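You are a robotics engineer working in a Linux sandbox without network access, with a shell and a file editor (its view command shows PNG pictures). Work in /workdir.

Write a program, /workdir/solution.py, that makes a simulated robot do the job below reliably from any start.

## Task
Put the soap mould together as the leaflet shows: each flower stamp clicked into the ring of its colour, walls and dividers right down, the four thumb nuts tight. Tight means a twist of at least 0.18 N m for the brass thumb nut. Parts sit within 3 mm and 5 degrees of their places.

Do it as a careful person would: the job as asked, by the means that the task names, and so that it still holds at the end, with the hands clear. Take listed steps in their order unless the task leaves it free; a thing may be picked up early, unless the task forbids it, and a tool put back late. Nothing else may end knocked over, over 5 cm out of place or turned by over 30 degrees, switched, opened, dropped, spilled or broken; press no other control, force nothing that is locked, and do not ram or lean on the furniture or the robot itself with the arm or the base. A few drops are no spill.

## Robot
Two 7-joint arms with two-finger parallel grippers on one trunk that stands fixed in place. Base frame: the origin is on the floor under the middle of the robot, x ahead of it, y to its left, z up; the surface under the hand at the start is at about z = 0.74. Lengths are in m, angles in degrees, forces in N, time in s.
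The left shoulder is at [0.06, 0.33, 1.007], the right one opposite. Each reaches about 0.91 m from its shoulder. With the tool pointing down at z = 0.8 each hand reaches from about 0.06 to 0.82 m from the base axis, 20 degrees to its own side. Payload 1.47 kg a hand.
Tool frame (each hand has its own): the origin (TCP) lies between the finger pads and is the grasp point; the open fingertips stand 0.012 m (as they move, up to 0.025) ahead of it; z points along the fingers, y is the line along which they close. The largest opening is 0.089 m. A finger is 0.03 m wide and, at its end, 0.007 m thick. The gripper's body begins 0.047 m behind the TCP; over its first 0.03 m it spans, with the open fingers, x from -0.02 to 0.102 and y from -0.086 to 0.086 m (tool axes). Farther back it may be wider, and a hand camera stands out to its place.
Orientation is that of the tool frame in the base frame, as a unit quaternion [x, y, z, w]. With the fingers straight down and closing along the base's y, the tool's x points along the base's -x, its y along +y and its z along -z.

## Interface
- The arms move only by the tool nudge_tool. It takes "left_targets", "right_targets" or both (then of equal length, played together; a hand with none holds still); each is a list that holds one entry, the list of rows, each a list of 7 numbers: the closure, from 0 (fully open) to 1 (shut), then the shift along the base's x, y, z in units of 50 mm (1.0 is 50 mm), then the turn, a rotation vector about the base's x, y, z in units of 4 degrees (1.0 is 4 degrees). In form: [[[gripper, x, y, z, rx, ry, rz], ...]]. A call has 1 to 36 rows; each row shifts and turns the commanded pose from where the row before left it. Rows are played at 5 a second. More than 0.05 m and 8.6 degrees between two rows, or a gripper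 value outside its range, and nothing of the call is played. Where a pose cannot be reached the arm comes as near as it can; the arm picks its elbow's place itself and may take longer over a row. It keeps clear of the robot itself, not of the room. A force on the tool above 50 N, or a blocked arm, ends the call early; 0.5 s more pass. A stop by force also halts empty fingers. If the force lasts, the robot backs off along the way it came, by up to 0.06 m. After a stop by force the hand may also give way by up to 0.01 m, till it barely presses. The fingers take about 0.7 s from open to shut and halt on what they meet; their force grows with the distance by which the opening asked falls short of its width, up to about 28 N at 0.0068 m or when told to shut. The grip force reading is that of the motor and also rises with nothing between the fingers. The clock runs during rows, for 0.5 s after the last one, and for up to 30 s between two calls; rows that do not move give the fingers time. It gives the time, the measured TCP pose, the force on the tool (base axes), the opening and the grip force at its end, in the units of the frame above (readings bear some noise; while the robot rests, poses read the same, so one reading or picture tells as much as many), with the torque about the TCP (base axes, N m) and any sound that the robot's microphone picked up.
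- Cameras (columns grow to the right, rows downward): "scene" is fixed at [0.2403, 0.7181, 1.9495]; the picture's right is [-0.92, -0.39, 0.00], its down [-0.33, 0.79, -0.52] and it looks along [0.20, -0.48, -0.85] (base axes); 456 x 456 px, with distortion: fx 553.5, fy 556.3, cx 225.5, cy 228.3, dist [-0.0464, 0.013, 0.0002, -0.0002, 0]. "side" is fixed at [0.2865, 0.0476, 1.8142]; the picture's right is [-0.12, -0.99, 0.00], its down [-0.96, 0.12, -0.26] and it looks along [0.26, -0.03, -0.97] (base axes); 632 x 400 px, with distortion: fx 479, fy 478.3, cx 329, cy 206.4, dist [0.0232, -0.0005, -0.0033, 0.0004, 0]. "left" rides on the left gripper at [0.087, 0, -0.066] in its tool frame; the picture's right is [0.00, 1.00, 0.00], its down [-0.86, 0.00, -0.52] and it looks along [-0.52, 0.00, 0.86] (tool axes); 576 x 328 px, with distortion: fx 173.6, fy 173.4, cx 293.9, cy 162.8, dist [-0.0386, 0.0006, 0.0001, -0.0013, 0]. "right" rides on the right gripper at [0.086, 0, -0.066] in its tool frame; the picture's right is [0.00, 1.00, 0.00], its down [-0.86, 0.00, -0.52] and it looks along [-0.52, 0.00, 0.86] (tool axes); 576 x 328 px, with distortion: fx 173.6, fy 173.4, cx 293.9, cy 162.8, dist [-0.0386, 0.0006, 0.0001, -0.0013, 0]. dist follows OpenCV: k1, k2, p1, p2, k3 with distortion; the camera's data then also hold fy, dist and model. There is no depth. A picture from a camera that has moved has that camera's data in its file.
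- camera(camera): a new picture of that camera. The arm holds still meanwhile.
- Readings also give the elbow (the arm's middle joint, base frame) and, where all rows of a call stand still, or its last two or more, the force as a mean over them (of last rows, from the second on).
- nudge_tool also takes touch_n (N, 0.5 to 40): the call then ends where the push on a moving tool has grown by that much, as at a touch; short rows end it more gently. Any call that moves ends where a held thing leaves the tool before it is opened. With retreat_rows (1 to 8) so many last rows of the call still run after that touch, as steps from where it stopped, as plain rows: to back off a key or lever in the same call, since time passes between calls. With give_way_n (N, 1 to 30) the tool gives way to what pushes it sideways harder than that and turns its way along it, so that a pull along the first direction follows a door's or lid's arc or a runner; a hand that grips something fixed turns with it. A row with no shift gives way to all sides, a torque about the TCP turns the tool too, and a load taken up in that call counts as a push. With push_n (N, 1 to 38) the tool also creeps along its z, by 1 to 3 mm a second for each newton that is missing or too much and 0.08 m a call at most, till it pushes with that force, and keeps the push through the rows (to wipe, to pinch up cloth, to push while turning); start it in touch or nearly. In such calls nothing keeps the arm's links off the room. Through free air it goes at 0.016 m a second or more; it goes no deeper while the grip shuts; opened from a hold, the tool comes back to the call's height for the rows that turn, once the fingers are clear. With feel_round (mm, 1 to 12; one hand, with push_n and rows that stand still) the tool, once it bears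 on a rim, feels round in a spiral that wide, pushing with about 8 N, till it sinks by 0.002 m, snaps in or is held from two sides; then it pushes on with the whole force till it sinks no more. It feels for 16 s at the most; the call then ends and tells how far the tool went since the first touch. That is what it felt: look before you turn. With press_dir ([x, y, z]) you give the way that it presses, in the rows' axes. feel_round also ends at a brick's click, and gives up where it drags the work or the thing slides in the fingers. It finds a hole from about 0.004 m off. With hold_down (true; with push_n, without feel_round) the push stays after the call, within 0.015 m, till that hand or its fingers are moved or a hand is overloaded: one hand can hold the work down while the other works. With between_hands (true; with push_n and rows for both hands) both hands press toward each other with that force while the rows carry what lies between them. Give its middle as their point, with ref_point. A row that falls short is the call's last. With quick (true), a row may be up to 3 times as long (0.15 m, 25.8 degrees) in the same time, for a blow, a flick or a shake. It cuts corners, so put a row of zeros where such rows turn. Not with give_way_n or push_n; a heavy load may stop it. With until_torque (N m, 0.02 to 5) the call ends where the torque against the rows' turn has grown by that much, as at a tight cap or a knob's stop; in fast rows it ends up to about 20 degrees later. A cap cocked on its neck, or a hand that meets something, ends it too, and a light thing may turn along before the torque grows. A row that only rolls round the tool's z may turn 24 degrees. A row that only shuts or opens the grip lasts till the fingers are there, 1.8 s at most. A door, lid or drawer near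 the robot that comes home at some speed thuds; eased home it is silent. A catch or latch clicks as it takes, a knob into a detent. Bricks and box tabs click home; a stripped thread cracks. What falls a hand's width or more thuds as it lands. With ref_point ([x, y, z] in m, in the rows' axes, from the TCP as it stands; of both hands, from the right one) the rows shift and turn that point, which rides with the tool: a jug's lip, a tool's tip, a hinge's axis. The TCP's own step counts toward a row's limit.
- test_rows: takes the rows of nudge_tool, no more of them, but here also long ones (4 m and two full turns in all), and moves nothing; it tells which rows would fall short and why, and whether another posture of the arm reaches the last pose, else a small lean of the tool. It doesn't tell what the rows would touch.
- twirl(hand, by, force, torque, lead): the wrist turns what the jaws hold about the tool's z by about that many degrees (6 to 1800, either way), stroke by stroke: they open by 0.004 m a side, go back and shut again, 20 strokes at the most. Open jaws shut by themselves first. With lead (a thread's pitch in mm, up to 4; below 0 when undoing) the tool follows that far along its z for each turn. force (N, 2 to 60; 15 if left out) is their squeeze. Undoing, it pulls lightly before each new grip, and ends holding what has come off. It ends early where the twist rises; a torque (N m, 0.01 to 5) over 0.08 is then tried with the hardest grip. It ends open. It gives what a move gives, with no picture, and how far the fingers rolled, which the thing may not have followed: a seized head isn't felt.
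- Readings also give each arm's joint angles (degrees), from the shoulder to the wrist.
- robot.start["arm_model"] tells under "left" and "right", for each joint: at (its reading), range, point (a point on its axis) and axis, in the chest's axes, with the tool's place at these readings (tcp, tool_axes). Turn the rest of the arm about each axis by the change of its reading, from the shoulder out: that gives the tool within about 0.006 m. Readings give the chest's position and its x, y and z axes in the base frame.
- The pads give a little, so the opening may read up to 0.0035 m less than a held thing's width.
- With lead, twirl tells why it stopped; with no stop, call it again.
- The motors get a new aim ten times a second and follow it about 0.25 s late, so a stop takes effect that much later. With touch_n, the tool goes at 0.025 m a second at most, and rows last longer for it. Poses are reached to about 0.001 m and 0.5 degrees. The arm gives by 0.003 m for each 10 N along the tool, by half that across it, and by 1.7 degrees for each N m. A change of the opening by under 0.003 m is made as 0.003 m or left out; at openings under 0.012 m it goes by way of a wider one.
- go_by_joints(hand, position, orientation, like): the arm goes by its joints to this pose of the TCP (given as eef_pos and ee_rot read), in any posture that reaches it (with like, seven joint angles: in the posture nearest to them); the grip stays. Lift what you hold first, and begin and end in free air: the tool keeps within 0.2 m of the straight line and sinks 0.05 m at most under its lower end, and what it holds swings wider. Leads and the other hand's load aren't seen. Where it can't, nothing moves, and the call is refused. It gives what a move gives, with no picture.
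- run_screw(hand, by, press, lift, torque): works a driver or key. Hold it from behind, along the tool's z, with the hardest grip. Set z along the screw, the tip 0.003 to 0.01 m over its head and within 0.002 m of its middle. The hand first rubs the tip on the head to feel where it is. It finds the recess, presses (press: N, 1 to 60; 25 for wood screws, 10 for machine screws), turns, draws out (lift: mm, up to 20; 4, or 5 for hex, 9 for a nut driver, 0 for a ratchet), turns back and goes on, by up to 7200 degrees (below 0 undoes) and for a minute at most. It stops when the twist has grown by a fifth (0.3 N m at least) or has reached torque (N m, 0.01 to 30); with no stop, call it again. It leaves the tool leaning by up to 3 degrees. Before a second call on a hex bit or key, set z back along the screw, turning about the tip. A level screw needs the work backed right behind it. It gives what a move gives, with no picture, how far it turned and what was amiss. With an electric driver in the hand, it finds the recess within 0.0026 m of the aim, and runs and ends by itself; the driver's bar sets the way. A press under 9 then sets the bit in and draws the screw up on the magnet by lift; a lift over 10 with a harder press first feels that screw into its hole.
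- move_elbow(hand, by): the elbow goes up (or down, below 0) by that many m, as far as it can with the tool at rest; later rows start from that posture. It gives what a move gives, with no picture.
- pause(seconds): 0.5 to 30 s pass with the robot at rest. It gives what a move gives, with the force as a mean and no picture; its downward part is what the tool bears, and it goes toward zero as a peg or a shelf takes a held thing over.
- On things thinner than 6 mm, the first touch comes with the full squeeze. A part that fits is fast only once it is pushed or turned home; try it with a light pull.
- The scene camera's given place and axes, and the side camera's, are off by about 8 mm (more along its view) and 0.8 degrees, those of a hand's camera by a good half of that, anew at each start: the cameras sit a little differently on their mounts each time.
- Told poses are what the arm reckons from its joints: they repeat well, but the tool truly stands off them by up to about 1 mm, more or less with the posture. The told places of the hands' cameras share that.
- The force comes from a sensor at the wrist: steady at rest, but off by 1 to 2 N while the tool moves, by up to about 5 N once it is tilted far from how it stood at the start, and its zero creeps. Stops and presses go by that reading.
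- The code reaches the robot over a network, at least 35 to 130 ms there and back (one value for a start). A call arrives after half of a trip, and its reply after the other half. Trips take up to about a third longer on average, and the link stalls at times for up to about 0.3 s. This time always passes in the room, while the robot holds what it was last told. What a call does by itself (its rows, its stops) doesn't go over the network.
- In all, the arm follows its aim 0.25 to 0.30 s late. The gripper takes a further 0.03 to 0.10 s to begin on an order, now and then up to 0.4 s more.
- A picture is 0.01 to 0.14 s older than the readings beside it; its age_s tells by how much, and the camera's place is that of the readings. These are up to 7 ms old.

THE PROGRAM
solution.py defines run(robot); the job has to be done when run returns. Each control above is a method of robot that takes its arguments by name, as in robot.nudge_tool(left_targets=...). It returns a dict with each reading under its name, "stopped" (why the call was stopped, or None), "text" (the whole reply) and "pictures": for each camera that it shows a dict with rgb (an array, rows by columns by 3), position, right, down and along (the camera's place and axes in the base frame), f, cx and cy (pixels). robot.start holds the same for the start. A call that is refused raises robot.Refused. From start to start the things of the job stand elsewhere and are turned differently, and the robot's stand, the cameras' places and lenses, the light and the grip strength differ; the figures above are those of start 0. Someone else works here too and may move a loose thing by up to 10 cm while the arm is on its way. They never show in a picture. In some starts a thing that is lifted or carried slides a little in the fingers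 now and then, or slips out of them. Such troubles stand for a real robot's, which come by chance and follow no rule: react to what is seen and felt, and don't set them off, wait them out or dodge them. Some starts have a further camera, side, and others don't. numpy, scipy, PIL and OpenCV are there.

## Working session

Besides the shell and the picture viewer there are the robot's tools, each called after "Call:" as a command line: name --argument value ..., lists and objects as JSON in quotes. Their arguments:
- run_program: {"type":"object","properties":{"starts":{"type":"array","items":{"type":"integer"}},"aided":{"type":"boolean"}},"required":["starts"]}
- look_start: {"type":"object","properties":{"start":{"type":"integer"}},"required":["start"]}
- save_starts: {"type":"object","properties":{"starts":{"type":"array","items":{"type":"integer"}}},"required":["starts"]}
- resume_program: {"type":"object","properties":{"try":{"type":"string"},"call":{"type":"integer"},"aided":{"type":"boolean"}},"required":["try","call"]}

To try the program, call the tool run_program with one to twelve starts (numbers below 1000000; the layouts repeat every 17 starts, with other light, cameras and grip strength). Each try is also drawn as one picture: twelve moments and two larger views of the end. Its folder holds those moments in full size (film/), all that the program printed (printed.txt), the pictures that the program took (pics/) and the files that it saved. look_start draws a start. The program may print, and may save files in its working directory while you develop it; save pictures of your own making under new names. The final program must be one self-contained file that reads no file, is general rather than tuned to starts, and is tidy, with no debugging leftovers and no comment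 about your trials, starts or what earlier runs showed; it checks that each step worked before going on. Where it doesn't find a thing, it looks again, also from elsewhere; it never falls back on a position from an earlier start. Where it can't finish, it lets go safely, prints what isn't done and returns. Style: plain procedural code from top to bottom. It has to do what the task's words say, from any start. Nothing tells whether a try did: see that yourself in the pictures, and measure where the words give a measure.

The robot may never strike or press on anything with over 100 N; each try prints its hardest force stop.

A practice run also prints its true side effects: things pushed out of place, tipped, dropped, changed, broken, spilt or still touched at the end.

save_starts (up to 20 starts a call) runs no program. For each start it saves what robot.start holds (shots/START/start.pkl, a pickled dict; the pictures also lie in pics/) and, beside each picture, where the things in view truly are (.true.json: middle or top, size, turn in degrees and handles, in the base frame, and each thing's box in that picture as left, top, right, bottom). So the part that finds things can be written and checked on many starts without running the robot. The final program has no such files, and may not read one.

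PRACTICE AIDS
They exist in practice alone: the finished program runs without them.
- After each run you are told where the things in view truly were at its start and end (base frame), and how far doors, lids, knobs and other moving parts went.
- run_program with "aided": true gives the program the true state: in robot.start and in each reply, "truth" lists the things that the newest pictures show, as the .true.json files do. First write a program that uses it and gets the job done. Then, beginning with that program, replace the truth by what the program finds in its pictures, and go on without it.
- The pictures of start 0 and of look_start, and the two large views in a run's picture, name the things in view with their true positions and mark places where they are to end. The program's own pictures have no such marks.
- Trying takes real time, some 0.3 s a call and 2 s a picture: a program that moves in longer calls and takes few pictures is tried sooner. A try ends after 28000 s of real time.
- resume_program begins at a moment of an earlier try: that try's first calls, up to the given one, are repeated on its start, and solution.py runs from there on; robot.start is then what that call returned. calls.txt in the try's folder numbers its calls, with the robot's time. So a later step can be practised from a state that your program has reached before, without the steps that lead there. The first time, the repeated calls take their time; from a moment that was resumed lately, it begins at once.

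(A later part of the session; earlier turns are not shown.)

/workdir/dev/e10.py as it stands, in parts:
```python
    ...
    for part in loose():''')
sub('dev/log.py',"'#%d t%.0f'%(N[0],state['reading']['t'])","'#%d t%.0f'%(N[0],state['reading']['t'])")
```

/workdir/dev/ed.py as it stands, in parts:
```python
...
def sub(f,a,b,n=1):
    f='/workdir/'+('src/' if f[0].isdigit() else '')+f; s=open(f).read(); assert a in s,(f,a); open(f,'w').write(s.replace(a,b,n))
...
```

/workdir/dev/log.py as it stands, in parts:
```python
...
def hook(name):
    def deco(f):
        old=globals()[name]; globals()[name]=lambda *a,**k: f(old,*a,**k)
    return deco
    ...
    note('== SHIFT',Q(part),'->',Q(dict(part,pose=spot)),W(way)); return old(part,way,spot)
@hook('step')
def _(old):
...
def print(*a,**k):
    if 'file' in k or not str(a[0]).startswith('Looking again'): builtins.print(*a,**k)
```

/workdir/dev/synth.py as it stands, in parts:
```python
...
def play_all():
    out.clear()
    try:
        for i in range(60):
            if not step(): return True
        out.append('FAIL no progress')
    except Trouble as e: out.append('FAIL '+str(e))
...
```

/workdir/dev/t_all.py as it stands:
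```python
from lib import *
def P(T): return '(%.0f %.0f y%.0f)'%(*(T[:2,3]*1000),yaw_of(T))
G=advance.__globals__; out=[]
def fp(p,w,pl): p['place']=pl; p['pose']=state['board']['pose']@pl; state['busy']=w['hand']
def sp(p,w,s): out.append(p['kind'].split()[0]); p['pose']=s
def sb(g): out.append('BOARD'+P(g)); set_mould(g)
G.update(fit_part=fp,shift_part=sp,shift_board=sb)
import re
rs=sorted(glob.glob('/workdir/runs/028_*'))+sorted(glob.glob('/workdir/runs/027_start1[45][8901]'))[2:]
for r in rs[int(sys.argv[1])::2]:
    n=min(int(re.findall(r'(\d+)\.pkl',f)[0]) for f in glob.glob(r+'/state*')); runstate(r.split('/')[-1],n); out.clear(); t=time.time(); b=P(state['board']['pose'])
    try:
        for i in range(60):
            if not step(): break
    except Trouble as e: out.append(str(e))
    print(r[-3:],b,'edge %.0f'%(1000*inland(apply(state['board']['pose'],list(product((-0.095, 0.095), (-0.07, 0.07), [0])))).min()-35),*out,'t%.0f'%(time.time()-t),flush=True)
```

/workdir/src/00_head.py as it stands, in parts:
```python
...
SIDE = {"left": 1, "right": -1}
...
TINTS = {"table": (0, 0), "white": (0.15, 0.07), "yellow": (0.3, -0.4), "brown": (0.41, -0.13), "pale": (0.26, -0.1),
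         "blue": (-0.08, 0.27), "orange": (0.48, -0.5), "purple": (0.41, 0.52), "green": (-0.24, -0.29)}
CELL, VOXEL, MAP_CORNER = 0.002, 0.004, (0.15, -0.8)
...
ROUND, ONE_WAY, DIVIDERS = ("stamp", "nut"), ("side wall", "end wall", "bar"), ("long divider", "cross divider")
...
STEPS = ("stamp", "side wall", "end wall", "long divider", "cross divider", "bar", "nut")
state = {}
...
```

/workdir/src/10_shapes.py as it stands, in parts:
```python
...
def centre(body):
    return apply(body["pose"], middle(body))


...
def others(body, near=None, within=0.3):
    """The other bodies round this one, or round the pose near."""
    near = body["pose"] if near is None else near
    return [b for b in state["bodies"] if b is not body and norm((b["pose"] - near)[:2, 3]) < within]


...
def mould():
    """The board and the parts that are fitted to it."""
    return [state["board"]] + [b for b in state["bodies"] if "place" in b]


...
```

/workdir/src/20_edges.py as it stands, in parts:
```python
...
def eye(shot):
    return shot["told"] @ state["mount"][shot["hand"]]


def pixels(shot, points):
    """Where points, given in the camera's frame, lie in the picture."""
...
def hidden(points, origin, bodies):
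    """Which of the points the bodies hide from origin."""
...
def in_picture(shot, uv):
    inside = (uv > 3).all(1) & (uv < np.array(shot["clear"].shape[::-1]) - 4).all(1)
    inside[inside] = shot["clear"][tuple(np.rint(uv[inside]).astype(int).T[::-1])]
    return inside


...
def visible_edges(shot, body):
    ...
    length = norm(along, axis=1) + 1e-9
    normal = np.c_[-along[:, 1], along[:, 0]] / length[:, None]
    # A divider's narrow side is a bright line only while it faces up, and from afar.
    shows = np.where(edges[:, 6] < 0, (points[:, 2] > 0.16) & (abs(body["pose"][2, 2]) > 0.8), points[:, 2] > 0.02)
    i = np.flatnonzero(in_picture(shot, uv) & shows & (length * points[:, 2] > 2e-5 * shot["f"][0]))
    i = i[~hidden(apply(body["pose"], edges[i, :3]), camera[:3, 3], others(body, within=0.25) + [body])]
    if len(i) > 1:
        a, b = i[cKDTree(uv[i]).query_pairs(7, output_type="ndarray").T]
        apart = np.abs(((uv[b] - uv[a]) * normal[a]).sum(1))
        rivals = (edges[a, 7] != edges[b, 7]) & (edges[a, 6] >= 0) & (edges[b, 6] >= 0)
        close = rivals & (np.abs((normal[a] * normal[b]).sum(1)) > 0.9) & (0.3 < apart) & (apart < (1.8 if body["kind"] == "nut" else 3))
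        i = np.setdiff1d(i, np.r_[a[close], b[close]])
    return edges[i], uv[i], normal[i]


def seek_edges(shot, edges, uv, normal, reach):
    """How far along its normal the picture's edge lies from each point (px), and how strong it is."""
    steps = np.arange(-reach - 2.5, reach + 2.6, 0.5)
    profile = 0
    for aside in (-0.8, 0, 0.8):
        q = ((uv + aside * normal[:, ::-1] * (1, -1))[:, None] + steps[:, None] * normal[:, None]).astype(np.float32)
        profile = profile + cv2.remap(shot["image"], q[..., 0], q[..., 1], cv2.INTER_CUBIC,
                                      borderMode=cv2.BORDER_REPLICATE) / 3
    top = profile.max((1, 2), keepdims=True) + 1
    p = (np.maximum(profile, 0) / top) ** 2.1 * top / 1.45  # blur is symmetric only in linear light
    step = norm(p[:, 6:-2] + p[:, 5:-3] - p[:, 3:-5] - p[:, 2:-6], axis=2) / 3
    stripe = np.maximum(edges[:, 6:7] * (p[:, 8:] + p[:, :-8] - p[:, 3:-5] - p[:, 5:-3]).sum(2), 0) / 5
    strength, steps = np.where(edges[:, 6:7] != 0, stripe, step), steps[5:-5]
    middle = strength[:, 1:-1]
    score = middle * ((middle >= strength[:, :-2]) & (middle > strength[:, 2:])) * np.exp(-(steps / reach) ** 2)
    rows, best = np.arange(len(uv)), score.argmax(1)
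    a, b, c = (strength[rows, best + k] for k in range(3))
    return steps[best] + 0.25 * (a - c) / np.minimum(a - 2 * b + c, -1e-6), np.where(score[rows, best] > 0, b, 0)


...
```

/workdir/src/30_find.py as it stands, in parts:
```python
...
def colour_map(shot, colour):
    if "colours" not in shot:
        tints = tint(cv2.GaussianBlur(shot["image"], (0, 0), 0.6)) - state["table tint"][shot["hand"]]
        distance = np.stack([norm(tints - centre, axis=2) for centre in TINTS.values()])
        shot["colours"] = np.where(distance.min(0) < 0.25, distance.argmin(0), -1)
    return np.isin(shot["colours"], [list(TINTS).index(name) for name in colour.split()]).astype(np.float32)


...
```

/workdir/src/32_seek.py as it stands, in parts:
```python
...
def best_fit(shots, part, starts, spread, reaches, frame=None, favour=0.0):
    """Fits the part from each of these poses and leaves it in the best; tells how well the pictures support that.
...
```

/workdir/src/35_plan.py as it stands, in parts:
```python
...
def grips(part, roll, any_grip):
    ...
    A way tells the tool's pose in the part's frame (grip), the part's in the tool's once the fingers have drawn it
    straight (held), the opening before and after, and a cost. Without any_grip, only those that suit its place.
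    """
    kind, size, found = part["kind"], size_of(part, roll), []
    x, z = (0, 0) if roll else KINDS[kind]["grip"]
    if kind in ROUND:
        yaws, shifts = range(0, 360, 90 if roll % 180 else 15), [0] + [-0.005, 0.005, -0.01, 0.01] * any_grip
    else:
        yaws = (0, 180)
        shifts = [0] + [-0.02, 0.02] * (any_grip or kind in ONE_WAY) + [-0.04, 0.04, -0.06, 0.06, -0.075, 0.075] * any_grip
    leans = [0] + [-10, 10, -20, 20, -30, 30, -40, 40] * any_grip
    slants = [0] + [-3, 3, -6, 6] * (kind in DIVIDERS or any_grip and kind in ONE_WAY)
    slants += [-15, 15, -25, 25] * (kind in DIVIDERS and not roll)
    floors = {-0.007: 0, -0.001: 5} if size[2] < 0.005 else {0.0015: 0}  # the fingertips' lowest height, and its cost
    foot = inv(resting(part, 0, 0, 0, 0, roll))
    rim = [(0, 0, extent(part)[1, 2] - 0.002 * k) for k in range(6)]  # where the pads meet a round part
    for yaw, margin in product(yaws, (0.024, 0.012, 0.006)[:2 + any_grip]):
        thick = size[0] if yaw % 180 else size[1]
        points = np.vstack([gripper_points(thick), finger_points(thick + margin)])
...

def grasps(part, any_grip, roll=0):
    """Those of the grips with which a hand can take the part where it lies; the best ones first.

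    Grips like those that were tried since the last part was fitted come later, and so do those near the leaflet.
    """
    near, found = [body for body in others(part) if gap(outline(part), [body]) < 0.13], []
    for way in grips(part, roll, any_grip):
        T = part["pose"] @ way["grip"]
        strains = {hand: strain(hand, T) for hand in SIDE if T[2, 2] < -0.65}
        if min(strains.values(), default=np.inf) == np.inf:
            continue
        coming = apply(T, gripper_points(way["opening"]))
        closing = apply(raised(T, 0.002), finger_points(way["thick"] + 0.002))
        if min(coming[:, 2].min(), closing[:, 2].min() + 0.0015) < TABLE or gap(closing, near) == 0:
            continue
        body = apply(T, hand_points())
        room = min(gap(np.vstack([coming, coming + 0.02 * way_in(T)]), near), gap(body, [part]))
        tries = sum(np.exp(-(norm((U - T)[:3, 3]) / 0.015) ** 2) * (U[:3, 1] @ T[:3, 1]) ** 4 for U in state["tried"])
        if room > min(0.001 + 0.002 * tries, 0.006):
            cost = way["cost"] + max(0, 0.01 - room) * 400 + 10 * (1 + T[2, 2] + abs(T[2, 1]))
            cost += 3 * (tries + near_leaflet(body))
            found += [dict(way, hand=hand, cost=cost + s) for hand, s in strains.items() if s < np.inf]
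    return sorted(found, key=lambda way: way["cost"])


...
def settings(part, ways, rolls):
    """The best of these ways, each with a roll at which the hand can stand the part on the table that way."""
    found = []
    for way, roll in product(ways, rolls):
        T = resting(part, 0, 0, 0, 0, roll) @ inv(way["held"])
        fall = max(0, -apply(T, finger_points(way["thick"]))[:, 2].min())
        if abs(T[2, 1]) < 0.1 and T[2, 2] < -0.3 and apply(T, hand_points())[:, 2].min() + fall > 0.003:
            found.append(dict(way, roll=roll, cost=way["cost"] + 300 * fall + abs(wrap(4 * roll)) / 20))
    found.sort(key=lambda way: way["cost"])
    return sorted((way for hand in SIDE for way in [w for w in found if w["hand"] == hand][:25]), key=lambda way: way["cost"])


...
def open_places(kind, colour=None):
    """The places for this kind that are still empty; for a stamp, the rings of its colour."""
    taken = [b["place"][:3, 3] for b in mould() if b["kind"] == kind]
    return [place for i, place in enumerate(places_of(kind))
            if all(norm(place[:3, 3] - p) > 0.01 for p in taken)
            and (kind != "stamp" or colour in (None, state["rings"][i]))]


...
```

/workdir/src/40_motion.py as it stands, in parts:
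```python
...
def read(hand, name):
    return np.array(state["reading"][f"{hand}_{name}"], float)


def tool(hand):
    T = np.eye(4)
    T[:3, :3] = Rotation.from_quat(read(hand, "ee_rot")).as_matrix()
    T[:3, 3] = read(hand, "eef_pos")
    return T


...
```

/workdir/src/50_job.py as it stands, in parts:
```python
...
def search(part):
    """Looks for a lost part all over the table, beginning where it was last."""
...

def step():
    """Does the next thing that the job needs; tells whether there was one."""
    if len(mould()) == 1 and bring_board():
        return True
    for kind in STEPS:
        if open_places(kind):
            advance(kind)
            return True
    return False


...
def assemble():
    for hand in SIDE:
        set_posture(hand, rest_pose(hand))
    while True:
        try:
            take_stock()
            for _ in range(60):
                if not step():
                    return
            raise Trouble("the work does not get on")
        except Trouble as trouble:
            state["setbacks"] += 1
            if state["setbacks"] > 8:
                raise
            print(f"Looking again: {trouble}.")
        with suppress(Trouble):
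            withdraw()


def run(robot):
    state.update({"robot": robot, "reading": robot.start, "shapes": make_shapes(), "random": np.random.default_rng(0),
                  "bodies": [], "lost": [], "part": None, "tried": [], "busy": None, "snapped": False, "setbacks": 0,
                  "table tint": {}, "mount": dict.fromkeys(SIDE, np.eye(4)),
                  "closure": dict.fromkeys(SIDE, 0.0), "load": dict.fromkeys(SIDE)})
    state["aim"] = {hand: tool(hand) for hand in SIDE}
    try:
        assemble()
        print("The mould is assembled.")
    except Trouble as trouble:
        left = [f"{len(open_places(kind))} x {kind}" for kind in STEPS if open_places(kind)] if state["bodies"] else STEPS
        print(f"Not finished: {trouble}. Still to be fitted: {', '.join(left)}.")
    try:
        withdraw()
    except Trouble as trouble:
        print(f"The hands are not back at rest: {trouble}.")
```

```bash
cd /workdir; awk 'length>120{print FILENAME":"FNR": "$0}' src/*.py; python3 - <<'E'
import ast,glob,re,collections
s=''.join(open(f).read() for f in sorted(glob.glob('/workdir/src/*.py')))
t=ast.parse(s)
loads=collections.Counter(n.id for n in ast.walk(t) if isinstance(n,ast.Name) and isinstance(n.ctx,ast.Load))
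top=[]
for n in t.body:
    if isinstance(n,(ast.FunctionDef,ast.ClassDef)): top.append(n.name)
    elif isinstance(n,(ast.Import,ast.ImportFrom)): top+=[a.asname or a.name for a in n.names]
    elif isinstance(n,ast.Assign): top+=[m.id for x in n.targets for m in ast.walk(x) if isinstance(m,ast.Name)]
print('unused',[n for n in top if not loads[n]], 'dups',[n for n,c in collections.Counter(top).items() if c>1])
import builtins
for f in t.body:
    if isinstance(f,ast.FunctionDef):
        st={n.id for n in ast.walk(f) if isinstance(n,ast.Name) and isinstance(n.ctx,ast.Store)}|{a.arg for n in ast.walk(f) if isinstance(n,ast.arguments) for a in n.args+[x for x in (n.kwarg,n.vararg) if x]}|{n.name for n in ast.walk(f) if isinstance(n,ast.ExceptHandler)}
        ld={n.id for n in ast.walk(f) if isinstance(n,ast.Name) and isinstance(n.ctx,ast.Load)}
        u=st-ld-{'_',None}; sh=st&set(top); un=ld-st-set(top)-set(dir(builtins))
        if u or sh or un: print(f.name,'unused',u,'shadows',sh,'undefined',un)
print(collections.Counter(re.findall(r'state\["([a-z ]+)"\]',s)))
print([ (m.start(), s[m.end():m.end()+40]) for m in re.finditer(r'\n{4,}',s)])
E
```

```text
src/10_shapes.py:133:             outside = np.maximum([np.hypot(p[:, 0] - x, p[:, 1] - y) - radius, np.maximum(foot - p[:, 2], p[:, 2] - top)], 0)
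src/20_edges.py:101:         close = rivals & (np.abs((normal[a] * normal[b]).sum(1)) > 0.9) & (0.3 < apart) & (apart < (1.8 if body["kind"] == "nut" else 3))
src/20_edges.py:166:                 slope = np.stack([((pixels(shot, points + d) - uv) * normal).sum(1) / 1e-5 for d in np.eye(3) * 1e-5], 1)
src/30_find.py:33:     x, y = np.meshgrid(MAP_CORNER[0] + 5 * CELL * (np.arange(90) + 0.4), MAP_CORNER[1] + 5 * CELL * (np.arange(160) + 0.4))
src/30_find.py:150:             good = in_picture(shot, on) & in_picture(shot, beside) & ~hidden(points[0], eye(shot)[:3, 3], state["bodies"])
src/32_seek.py:120:         if merit > 0.53 and all(norm(centre(part) - centre(b)) > 0.004 for b in others(part) if b["kind"] == part["kind"]):
src/35_plan.py:56:         shifts = [0] + [-0.02, 0.02] * (any_grip or kind in ONE_WAY) + [-0.04, 0.04, -0.06, 0.06, -0.075, 0.075] * any_grip
src/35_plan.py:134:     return sorted((way for hand in SIDE for way in [w for w in found if w["hand"] == hand][:25]), key=lambda way: way["cost"])
src/35_plan.py:224:     """One of these ways and a free spot for the part, where it suits if that test is given: (part, way, pose) or None."""
src/50_job.py:175:     best_fit(shots, part, [tool(hand) @ slide @ part["held"] for slide in slides], spread, (6, 3, 2, 2), tool(hand), 0.03)
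src/50_job.py:507:         left = [f"{len(open_places(kind))} x {kind}" for kind in STEPS if open_places(kind)] if state["bodies"] else STEPS
unused ['run'] dups []
seek_edges unused set() shadows {'middle', 'step'} undefined set()
colour_map unused set() shadows {'centre'} undefined set()
likely_poses unused set() shadows {'step'} undefined set()
route unused set() shadows {'step'} undefined set()
travel unused set() shadows {'step'} undefined set()
bear_down unused set() shadows {'step'} undefined set()
Counter({'board': 30, 'aim': 20, 'bodies': 16, 'load': 14, 'mount': 8, 'lost': 8, 'shapes': 6, 'busy': 6, 'tried': 5, 'snapped': 5, 'closure': 4, 'setbacks': 4, 'part': 4, 'table': 3, 'table tint': 2, 'rings': 2, 'robot': 2, 'reading': 2, 'random': 1})
[(33560, '# --------------------------------------')]
```

```bash
cd /workdir/dev; python3 - <<'E'
from ed import *
sub('10_shapes.py','''            outside = np.maximum([np.hypot(p[:, 0] - x, p[:, 1] - y) - radius, np.maximum(foot - p[:, 2], p[:, 2] - top)], 0)
            least = min(least, norm(outside, axis=0).min())
''','''            aside, beyond = np.hypot(p[:, 0] - x, p[:, 1] - y) - radius, np.maximum(foot - p[:, 2], p[:, 2] - top)
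            least = min(least, np.hypot(np.maximum(aside, 0), np.maximum(beyond, 0)).min())
''')
sub('20_edges.py','''        apart = np.abs(((uv[b] - uv[a]) * normal[a]).sum(1))
''','''        apart, parallel = np.abs(((uv[b] - uv[a]) * normal[a]).sum(1)), np.abs((normal[a] * normal[b]).sum(1)) > 0.9
''')
sub('20_edges.py','rivals & (np.abs((normal[a] * normal[b]).sum(1)) > 0.9) & ','rivals & parallel & ')
sub('20_edges.py','''                slope = np.stack([((pixels(shot, points + d) - uv) * normal).sum(1) / 1e-5 for d in np.eye(3) * 1e-5], 1)
''','''                slope = np.stack([((pixels(shot, points + d) - uv) * normal).sum(1) * 1e5 for d in np.eye(3) / 1e5], 1)
''')
sub('20_edges.py','''    middle = strength[:, 1:-1]
    score = middle * ((middle >= strength[:, :-2]) & (middle > strength[:, 2:]))''','''    inner = strength[:, 1:-1]
    score = inner * ((inner >= strength[:, :-2]) & (inner > strength[:, 2:]))''')
sub('30_find.py','''    x, y = np.meshgrid(MAP_CORNER[0] + 5 * CELL * (np.arange(90) + 0.4), MAP_CORNER[1] + 5 * CELL * (np.arange(160) + 0.4))
''','''    x, y = np.meshgrid(*[corner + 5 * CELL * (np.arange(count) + 0.4) for corner, count in zip(MAP_CORNER, (90, 160))])
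''')
sub('30_find.py','norm(tints - centre, axis=2) for centre in TINTS','norm(tints - known, axis=2) for known in TINTS')
sub('30_find.py','''            good = in_picture(shot, on) & in_picture(shot, beside) & ~hidden(points[0], eye(shot)[:3, 3], state["bodies"])
''','''            good = in_picture(shot, on) & in_picture(shot, beside) & ~hidden(points[0], eye(shot)[:3, 3], mould())
''')
sub('32_seek.py','\n# -------','# -------')
sub('32_seek.py','''        if merit > 0.53 and all(norm(centre(part) - centre(b)) > 0.004 for b in others(part) if b["kind"] == part["kind"]):
''','''        twins = [b for b in others(part) if b["kind"] == part["kind"]]
        if merit > 0.53 and all(norm(centre(part) - centre(twin)) > 0.004 for twin in twins):
''')
sub('35_plan.py','''        yaws = (0, 180)
        shifts = [0] + [-0.02, 0.02] * (any_grip or kind in ONE_WAY) + [-0.04, 0.04, -0.06, 0.06, -0.075, 0.075] * any_grip
''','''        yaws, shifts = (0, 180), [0] + [-0.02, 0.02] * (any_grip or kind in ONE_WAY)
        shifts += [-0.04, 0.04, -0.06, 0.06, -0.075, 0.075] * any_grip
''')
sub('35_plan.py','''    found.sort(key=lambda way: way["cost"])
    return sorted((way for hand in SIDE for way in [w for w in found if w["hand"] == hand][:25]), key=lambda way: way["cost"])
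''','''    return best_first(way for hand in SIDE for way in best_first(w for w in found if w["hand"] == hand)[:25])
''')
sub('35_plan.py','    return sorted(found, key=lambda way: way["cost"])\n','    return best_first(found)\n',2)
sub('35_plan.py','def grasps(','''def best_first(ways):
    return sorted(ways, key=lambda way: way["cost"])


def grasps(''')
sub('35_plan.py','''    """One of these ways and a free spot for the part, where it suits if that test is given: (part, way, pose) or None."""''','''    """One of these ways and a free spot for the part that passes the test suits, if any: (part, way, pose) or None."""''')
sub('50_job.py','''    best_fit(shots, part, [tool(hand) @ slide @ part["held"] for slide in slides], spread, (6, 3, 2, 2), tool(hand), 0.03)
''','''    starts = [tool(hand) @ slide @ part["held"] for slide in slides]
    best_fit(shots, part, starts, spread, (6, 3, 2, 2), tool(hand), 0.03)
''')
sub('50_job.py','def step():','def do_next():')
sub('50_job.py','if not step():','if not do_next():')
sub('50_job.py','''        except Trouble as trouble:
            state["setbacks"] += 1''','''        except (Trouble, ValueError) as trouble:  # pictures that show too little can leave a fit without numbers
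            state["setbacks"] += 1''')
sub('50_job.py','''    except Trouble as trouble:
        left = [f"{len(open_places(kind))} x {kind}" for kind in STEPS if open_places(kind)] if state["bodies"] else STEPS
        print(f"Not finished: {trouble}. Still to be fitted: {', '.join(left)}.")
''','''    except (Trouble, ValueError) as trouble:
        print(f"Not finished: {trouble}. Still to be fitted: {unfitted()}.")
''')
sub('50_job.py','def run(robot):','''def unfitted():
    if not state["bodies"]:
        return "all parts"
    return ", ".join(f"{len(open_places(kind))} x {kind}" for kind in STEPS if open_places(kind))


def run(robot):''')
sub('dev/log.py',"@hook('step')","@hook('do_next')")
E
sed -i 's/not step()/not do_next()/' t_all.py synth.py t_adv.py; grep -n "step" x_*.py t_adv.py t_review.py; awk 'length>120{print FILENAME":"FNR": "$0}' ../src/*.py; ./build.sh dev/log.py; OMP_NUM_THREADS=1 python3 synth.py "[1,9]"; cat t_adv.py x_inject.py x_common.py
```

```text
x_inject.py:17:@hook('plan_step')
t_adv.py:14:    for nme in ('plan_step','plan_rearranging','plan_making_room'): old.setdefault(nme,G[nme])
t_adv.py:15:    G['plan_step']=lambda parts: old['plan_step']([p])
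t_review.py:10:    a=plan_step([p]); what='fit'
1 (674 45 y88) nut nut BOARD2(554 45 y88) t15
9 (729 27 y122) stamp stamp stamp nut nut BOARD2(579 -43 y122) end t24
from lib import *
def P(T): return '(%.1f %.1f %.1f y%.1f)'%(*(T[:3,3]*1000),yaw_of(T))
def Q(p): return '%s %s @%s %s'%(p['kind'],p.get('colour','')[:3],np.rint(centre(p)*1000).astype(int),np.rint(attitude(p['pose'])).astype(int))
def W(w): return '%s c%.1f g%s o%.0f'%(w['hand'],w['cost'],P(w['grip']),w['opening']*1000)+(' <= '+W(w['first']) if 'first' in w else '')
G=advance.__globals__
class Done(Exception): pass
def fp(p,w,pl): print('    FIT',Q(p),W(w)); raise Done
def sp(p,w,s): print('    SHIFT',Q(p),'->',Q(dict(p,pose=s)),W(w)); p['pose']=s
def sb(g): print('    BOARD',P(state['board']['pose']),'->',P(g)); set_mould(g)
G.update(fit_part=fp,shift_part=sp,shift_board=sb)
old={n:G[n] for n in ('loose',)}
for f in sys.argv[1:]:
    r,n=f.split('/'); runstate(r,int(n)); state['tried']=[]; p=state['part']; print(f,Q(p))
    for nme in ('plan_step','plan_rearranging','plan_making_room'): old.setdefault(nme,G[nme])
    G['plan_step']=lambda parts: old['plan_step']([p])
    G['plan_rearranging']=lambda q: q is p and old['plan_rearranging'](q)
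    G['plan_making_room']=lambda q: q is p and old['plan_making_room'](q)
    old.setdefault('bb',G['bring_board']); G['bring_board']=lambda c=(): old['bb']([p] if c else ())
    try:
        for i in range(8): t=time.time(); advance(p['kind']); print('        t%.0f'%(time.time()-t),flush=True)
    except Done: pass
    except Trouble as e: print('    TROUBLE',e)


# ================= dev: let parts fall on purpose to practise the recovery
DONE=set(); CUT=[]; TARGET=[None]; CAP=3000
class Stop(BaseException): pass
@hook('open_places')
def _(old,kind,colour=None):
    r=old(kind,colour)
    return [] if kind in ROUND and sum(b['kind']==kind for b in mould())>=2 else r
@hook('tighten')
def _(old,h): let_go(h)
@hook('check_seat')
def _(old,h,part,place):
    TARGET[0]=None
    if part['kind']!='nut': return old(h,part,place)
    part['place']=place; part['pose']=state['board']['pose']@place
@hook('plan_step')
def _(old,parts): return old([p for p in parts if p is TARGET[0]] or parts)
for _n in ('plan_rearranging','plan_making_room'):
    @hook(_n)
    def _(old,part): return old(part) if TARGET[0] is None or part is TARGET[0] else None
@hook('call')
def _(old,name,**k):
    if state['reading']['t']>CAP: raise Stop
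    if CUT and name=='nudge_tool':
        h,f=CUT.pop(); rows=k[h+'_targets'][0]; n=min(len(rows)-3,3+int(f*(len(rows)-3)))
        k[h+'_targets']=[rows[:n]+[[0.3]+r[1:] for r in rows[n:n+3]]]; old(name,**k); state['aim'][h]=tool(h); set_opening(h,0)
        raise Trouble('dropped')
    return old(name,**k)
@hook('insert')
def _(old,h,place):
    part=state['load'][h]; key=(part['kind'],sum(b['kind']==part['kind'] for b in mould()) if part['kind'] in ROUND else 0)
    if key in DONE: return old(h,place)
    DONE.add(key); TARGET[0]=part; rng=np.random.default_rng(int(abs(part['pose'][0,3])*1e5))
    if part['kind'] in ROUND and key[1]==0:
        grip=inv(part['held']); spots=[resting(part,*s,0) for s,_ in zip(free_places(part,0),range(150))]
        spots=[s for s in spots if strain(h,s@grip)<1.5 and s[0,3]<.62 and abs(s[1,3])<.42 and on_table(s[None,:3,3]-(.13,0,0))] or [part['pose']]
        G=at_height(spots[rng.integers(len(spots))],.81); note('== DROP tilted',part['kind'])
        with suppress(Trouble): travel(h,drawn_in(h,tool_pose(*G[:3,3],bearing(h,G)+90*SIDE[h],-60)))
        set_opening(h,.07); rise(h,.03); set_opening(h,0)
        raise Trouble('dropped')
    f=rng.random()*(rng.random()<.6); note('== DROP',part['kind'],'%.2f'%f); CUT.append((h,f)); return old(h,place)
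@hook('run')
def _(old,robot):
    try: old(robot)
    except Stop: print('time cap')


def tell(h,tag=''):
    T=tool(h); note('   at',tag,h,P(T),'wound %.0f'%((yaw_of(T)-bearing(h,T))%360),'s%.3f'%stretch(h,T),'joints',np.rint(read(h,'joint angles')).astype(int),'elbow',read(h,'elbow')*100)
```

```bash
cd /workdir; python3 - <<'E'
import glob,re
for d in sorted(glob.glob('runs/02[0-9]*')):
    try: L=open(d+'/log.txt').read().split('\n')
    except: continue
    cur=None; t0=0
    for i,l in enumerate(L):
        if re.search(r'== (FIT|SHIFT)',l): cur=l
        if ' measure ' in l: t0=int(re.search(r' t(\d+)',l).group(1))
        if 'left the tool' in l and '!' in l and cur:
            t=int(re.search(r' t(\d+)',l).group(1))
            s=[x for x in L[i:i+25] if 'seek True' in x][:1]
            print(d[5:],re.sub(r'.*== ','',cur)[:44].ljust(44),re.search(r'\([^)]*\)',l).group(0),'dt',t-t0,*re.findall(r'row \d+',l),'=>',*[re.sub(r'.*@','',x)[:34] for x in s])
E
```

```text
025_start122 SHIFT nut yel @[483 -88 747] [0 0 0] -> nut  (483.7 -88.5 844.6 y105.2) dt 3 row 5 => [483 -88 748] [10  0  0] 0.87/251 
025_start122 FIT side wall whi @[536  91 782] [-142    0  (535.7 89.7 881.7 y-142.1) dt 3 row 5 => [541  89 782] [-141    0    0] 0.9
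026_start122 FIT nut yel @[ 460 -262  747] [10  0  0] ->  (459.8 -261.2 870.4 y-80.0) dt 4 row 6 => [ 522 -253  753] [-82   0  90] 0.7
027_start137 FIT nut yel @[ 580 -118  748] [0 0 0] -> (49 (580.0 -116.4 839.7 y104.5) dt 3 row 5 => [ 533 -128  748] [ 10   0 180] 0.9
027_start141 SHIFT end wall blu @[720  10 762] [-6  0  0] (694.6 14.9 879.9 y173.5) dt 3 row 6 => [719   9 762] [-7  0  0] 0.91/930 
027_start141 FIT stamp pur @[701 301 745] [66  0  0] -> ( (541.1 131.3 871.5 y-99.7) dt 6 row 22 => [566 154 766] [120   0   0] 0.94/2
027_start141 SHIFT side wall whi @[452 444 749] [-85   0  (455.4 402.6 854.3 y94.5) dt 3 row 6 => [455 440 749] [-93   0  90] 0.87/9
027_start145 SHIFT nut yel @[548 156 748] [-136    0  180 (546.5 156.9 868.8 y-45.9) dt 3 row 6 => [549 156 748] [-176    0  180] 0.9
027_start149 FIT stamp pur @[ 541 -178  745] [0 0 0] -> ( (520.5 -199.8 873.1 y-74.2) dt 6 row 17 => [ 513 -183  746] [-150    0    0] 
027_start149 FIT side wall whi @[392 302 763] [-86   0    (497.8 156.8 893.6 y-140.0) dt 14 row 8 => [525 123 815] [-147   -5    1] 0.9
027_start149 FIT cross divider yel @[716 313 770] [127    (700.9 334.6 882.3 y-53.2) dt 3 row 5 => [717 311 771] [-53   0   0] 0.89/6
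028_start171 FIT bar pal @[ 717 -429  746] [-175    0     (715.8 -429.0 841.3 y-174.8) dt 3 row 5 => [ 715 -429  746] [-174    0    0] 
028_start171 FIT nut yel @[ 532 -430  748] [0 0 0] -> (67 (477.1 -224.2 873.9 y-168.6) dt 5 row 16 => [ 419 -304  748] [-152    0  180] 
028_start172 FIT end wall blu @[ 604 -271  763] [157   0  (572.9 -132.7 892.1 y162.8) dt 4 row 13 => [ 611 -201  763] [160   0   0] 0.9
028_start174 FIT side wall whi @[317 367 762] [-84   0    (317.6 366.1 862.7 y96.0) dt 3 row 5 => [318 365 762] [-84   0   0] 0.98/1
028_start174 FIT long divider yel @[501 411 771] [98  0   (501.4 411.2 894.9 y97.5) dt 3 row 6 => [500 415 771] [-82   0   0] 0.92/6
028_start174 FIT cross divider yel @[615 430 771] [98  0  (619.8 403.7 876.5 y97.7) dt 2 row 5 => [615 433 771] [98  0  0] 0.93/630 
028_start174 FIT nut yel @[329 156 748] [0 0 0] -> (418.7 (361.8 177.7 874.4 y145.2) dt 5 row 10 => [377 345 748] [-84   0 180] 0.86/2
028_start177 FIT stamp pur @[515 -99 746] [0 0 0] -> (581 (575.0 42.8 872.2 y85.9) dt 5 row 14 => [590 -19 766] [38  0  0] 0.89/219 
028_start177 FIT end wall blu @[ 731 -133  763] [7 0 0] - (719.7 -133.3 890.7 y-172.7) dt 3 row 8 => [ 728 -134  763] [8 0 0] 0.97/1013
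028_start180 SHIFT nut yel @[460 247 748] [0 0 0] -> nut  (458.7 246.7 874.1 y120.2) dt 3 row 8 => [381 160 748] [152   0   0] 0.89/2
028_start181 FIT end wall blu @[ 580 -202  763] [-175     (580.5 -202.6 884.6 y-174.5) dt 3 row 6 => [ 576 -230  746] [-165    0  -90] 
029_start190 FIT stamp pur @[ 577 -213  745] [0 0 0] -> ( (613.5 -11.7 800.8 y-99.5) dt 9 row 3 => [614 -12 767] [-60   0   0] 1.00/2
029_start192 FIT nut yel @[ 481 -139  748] [0 0 0] -> (47 (476.0 -133.5 827.0 y89.7) dt 3 row 5 => [ 484 -132  748] [-131    0    0] 
029_start197 FIT nut yel @[ 433 -301  748] [0 0 0] -> (41 (437.2 -59.5 814.9 y158.1) dt 6 row 17 => [ 450 -108  748] [74  0  0] 0.93/2
```

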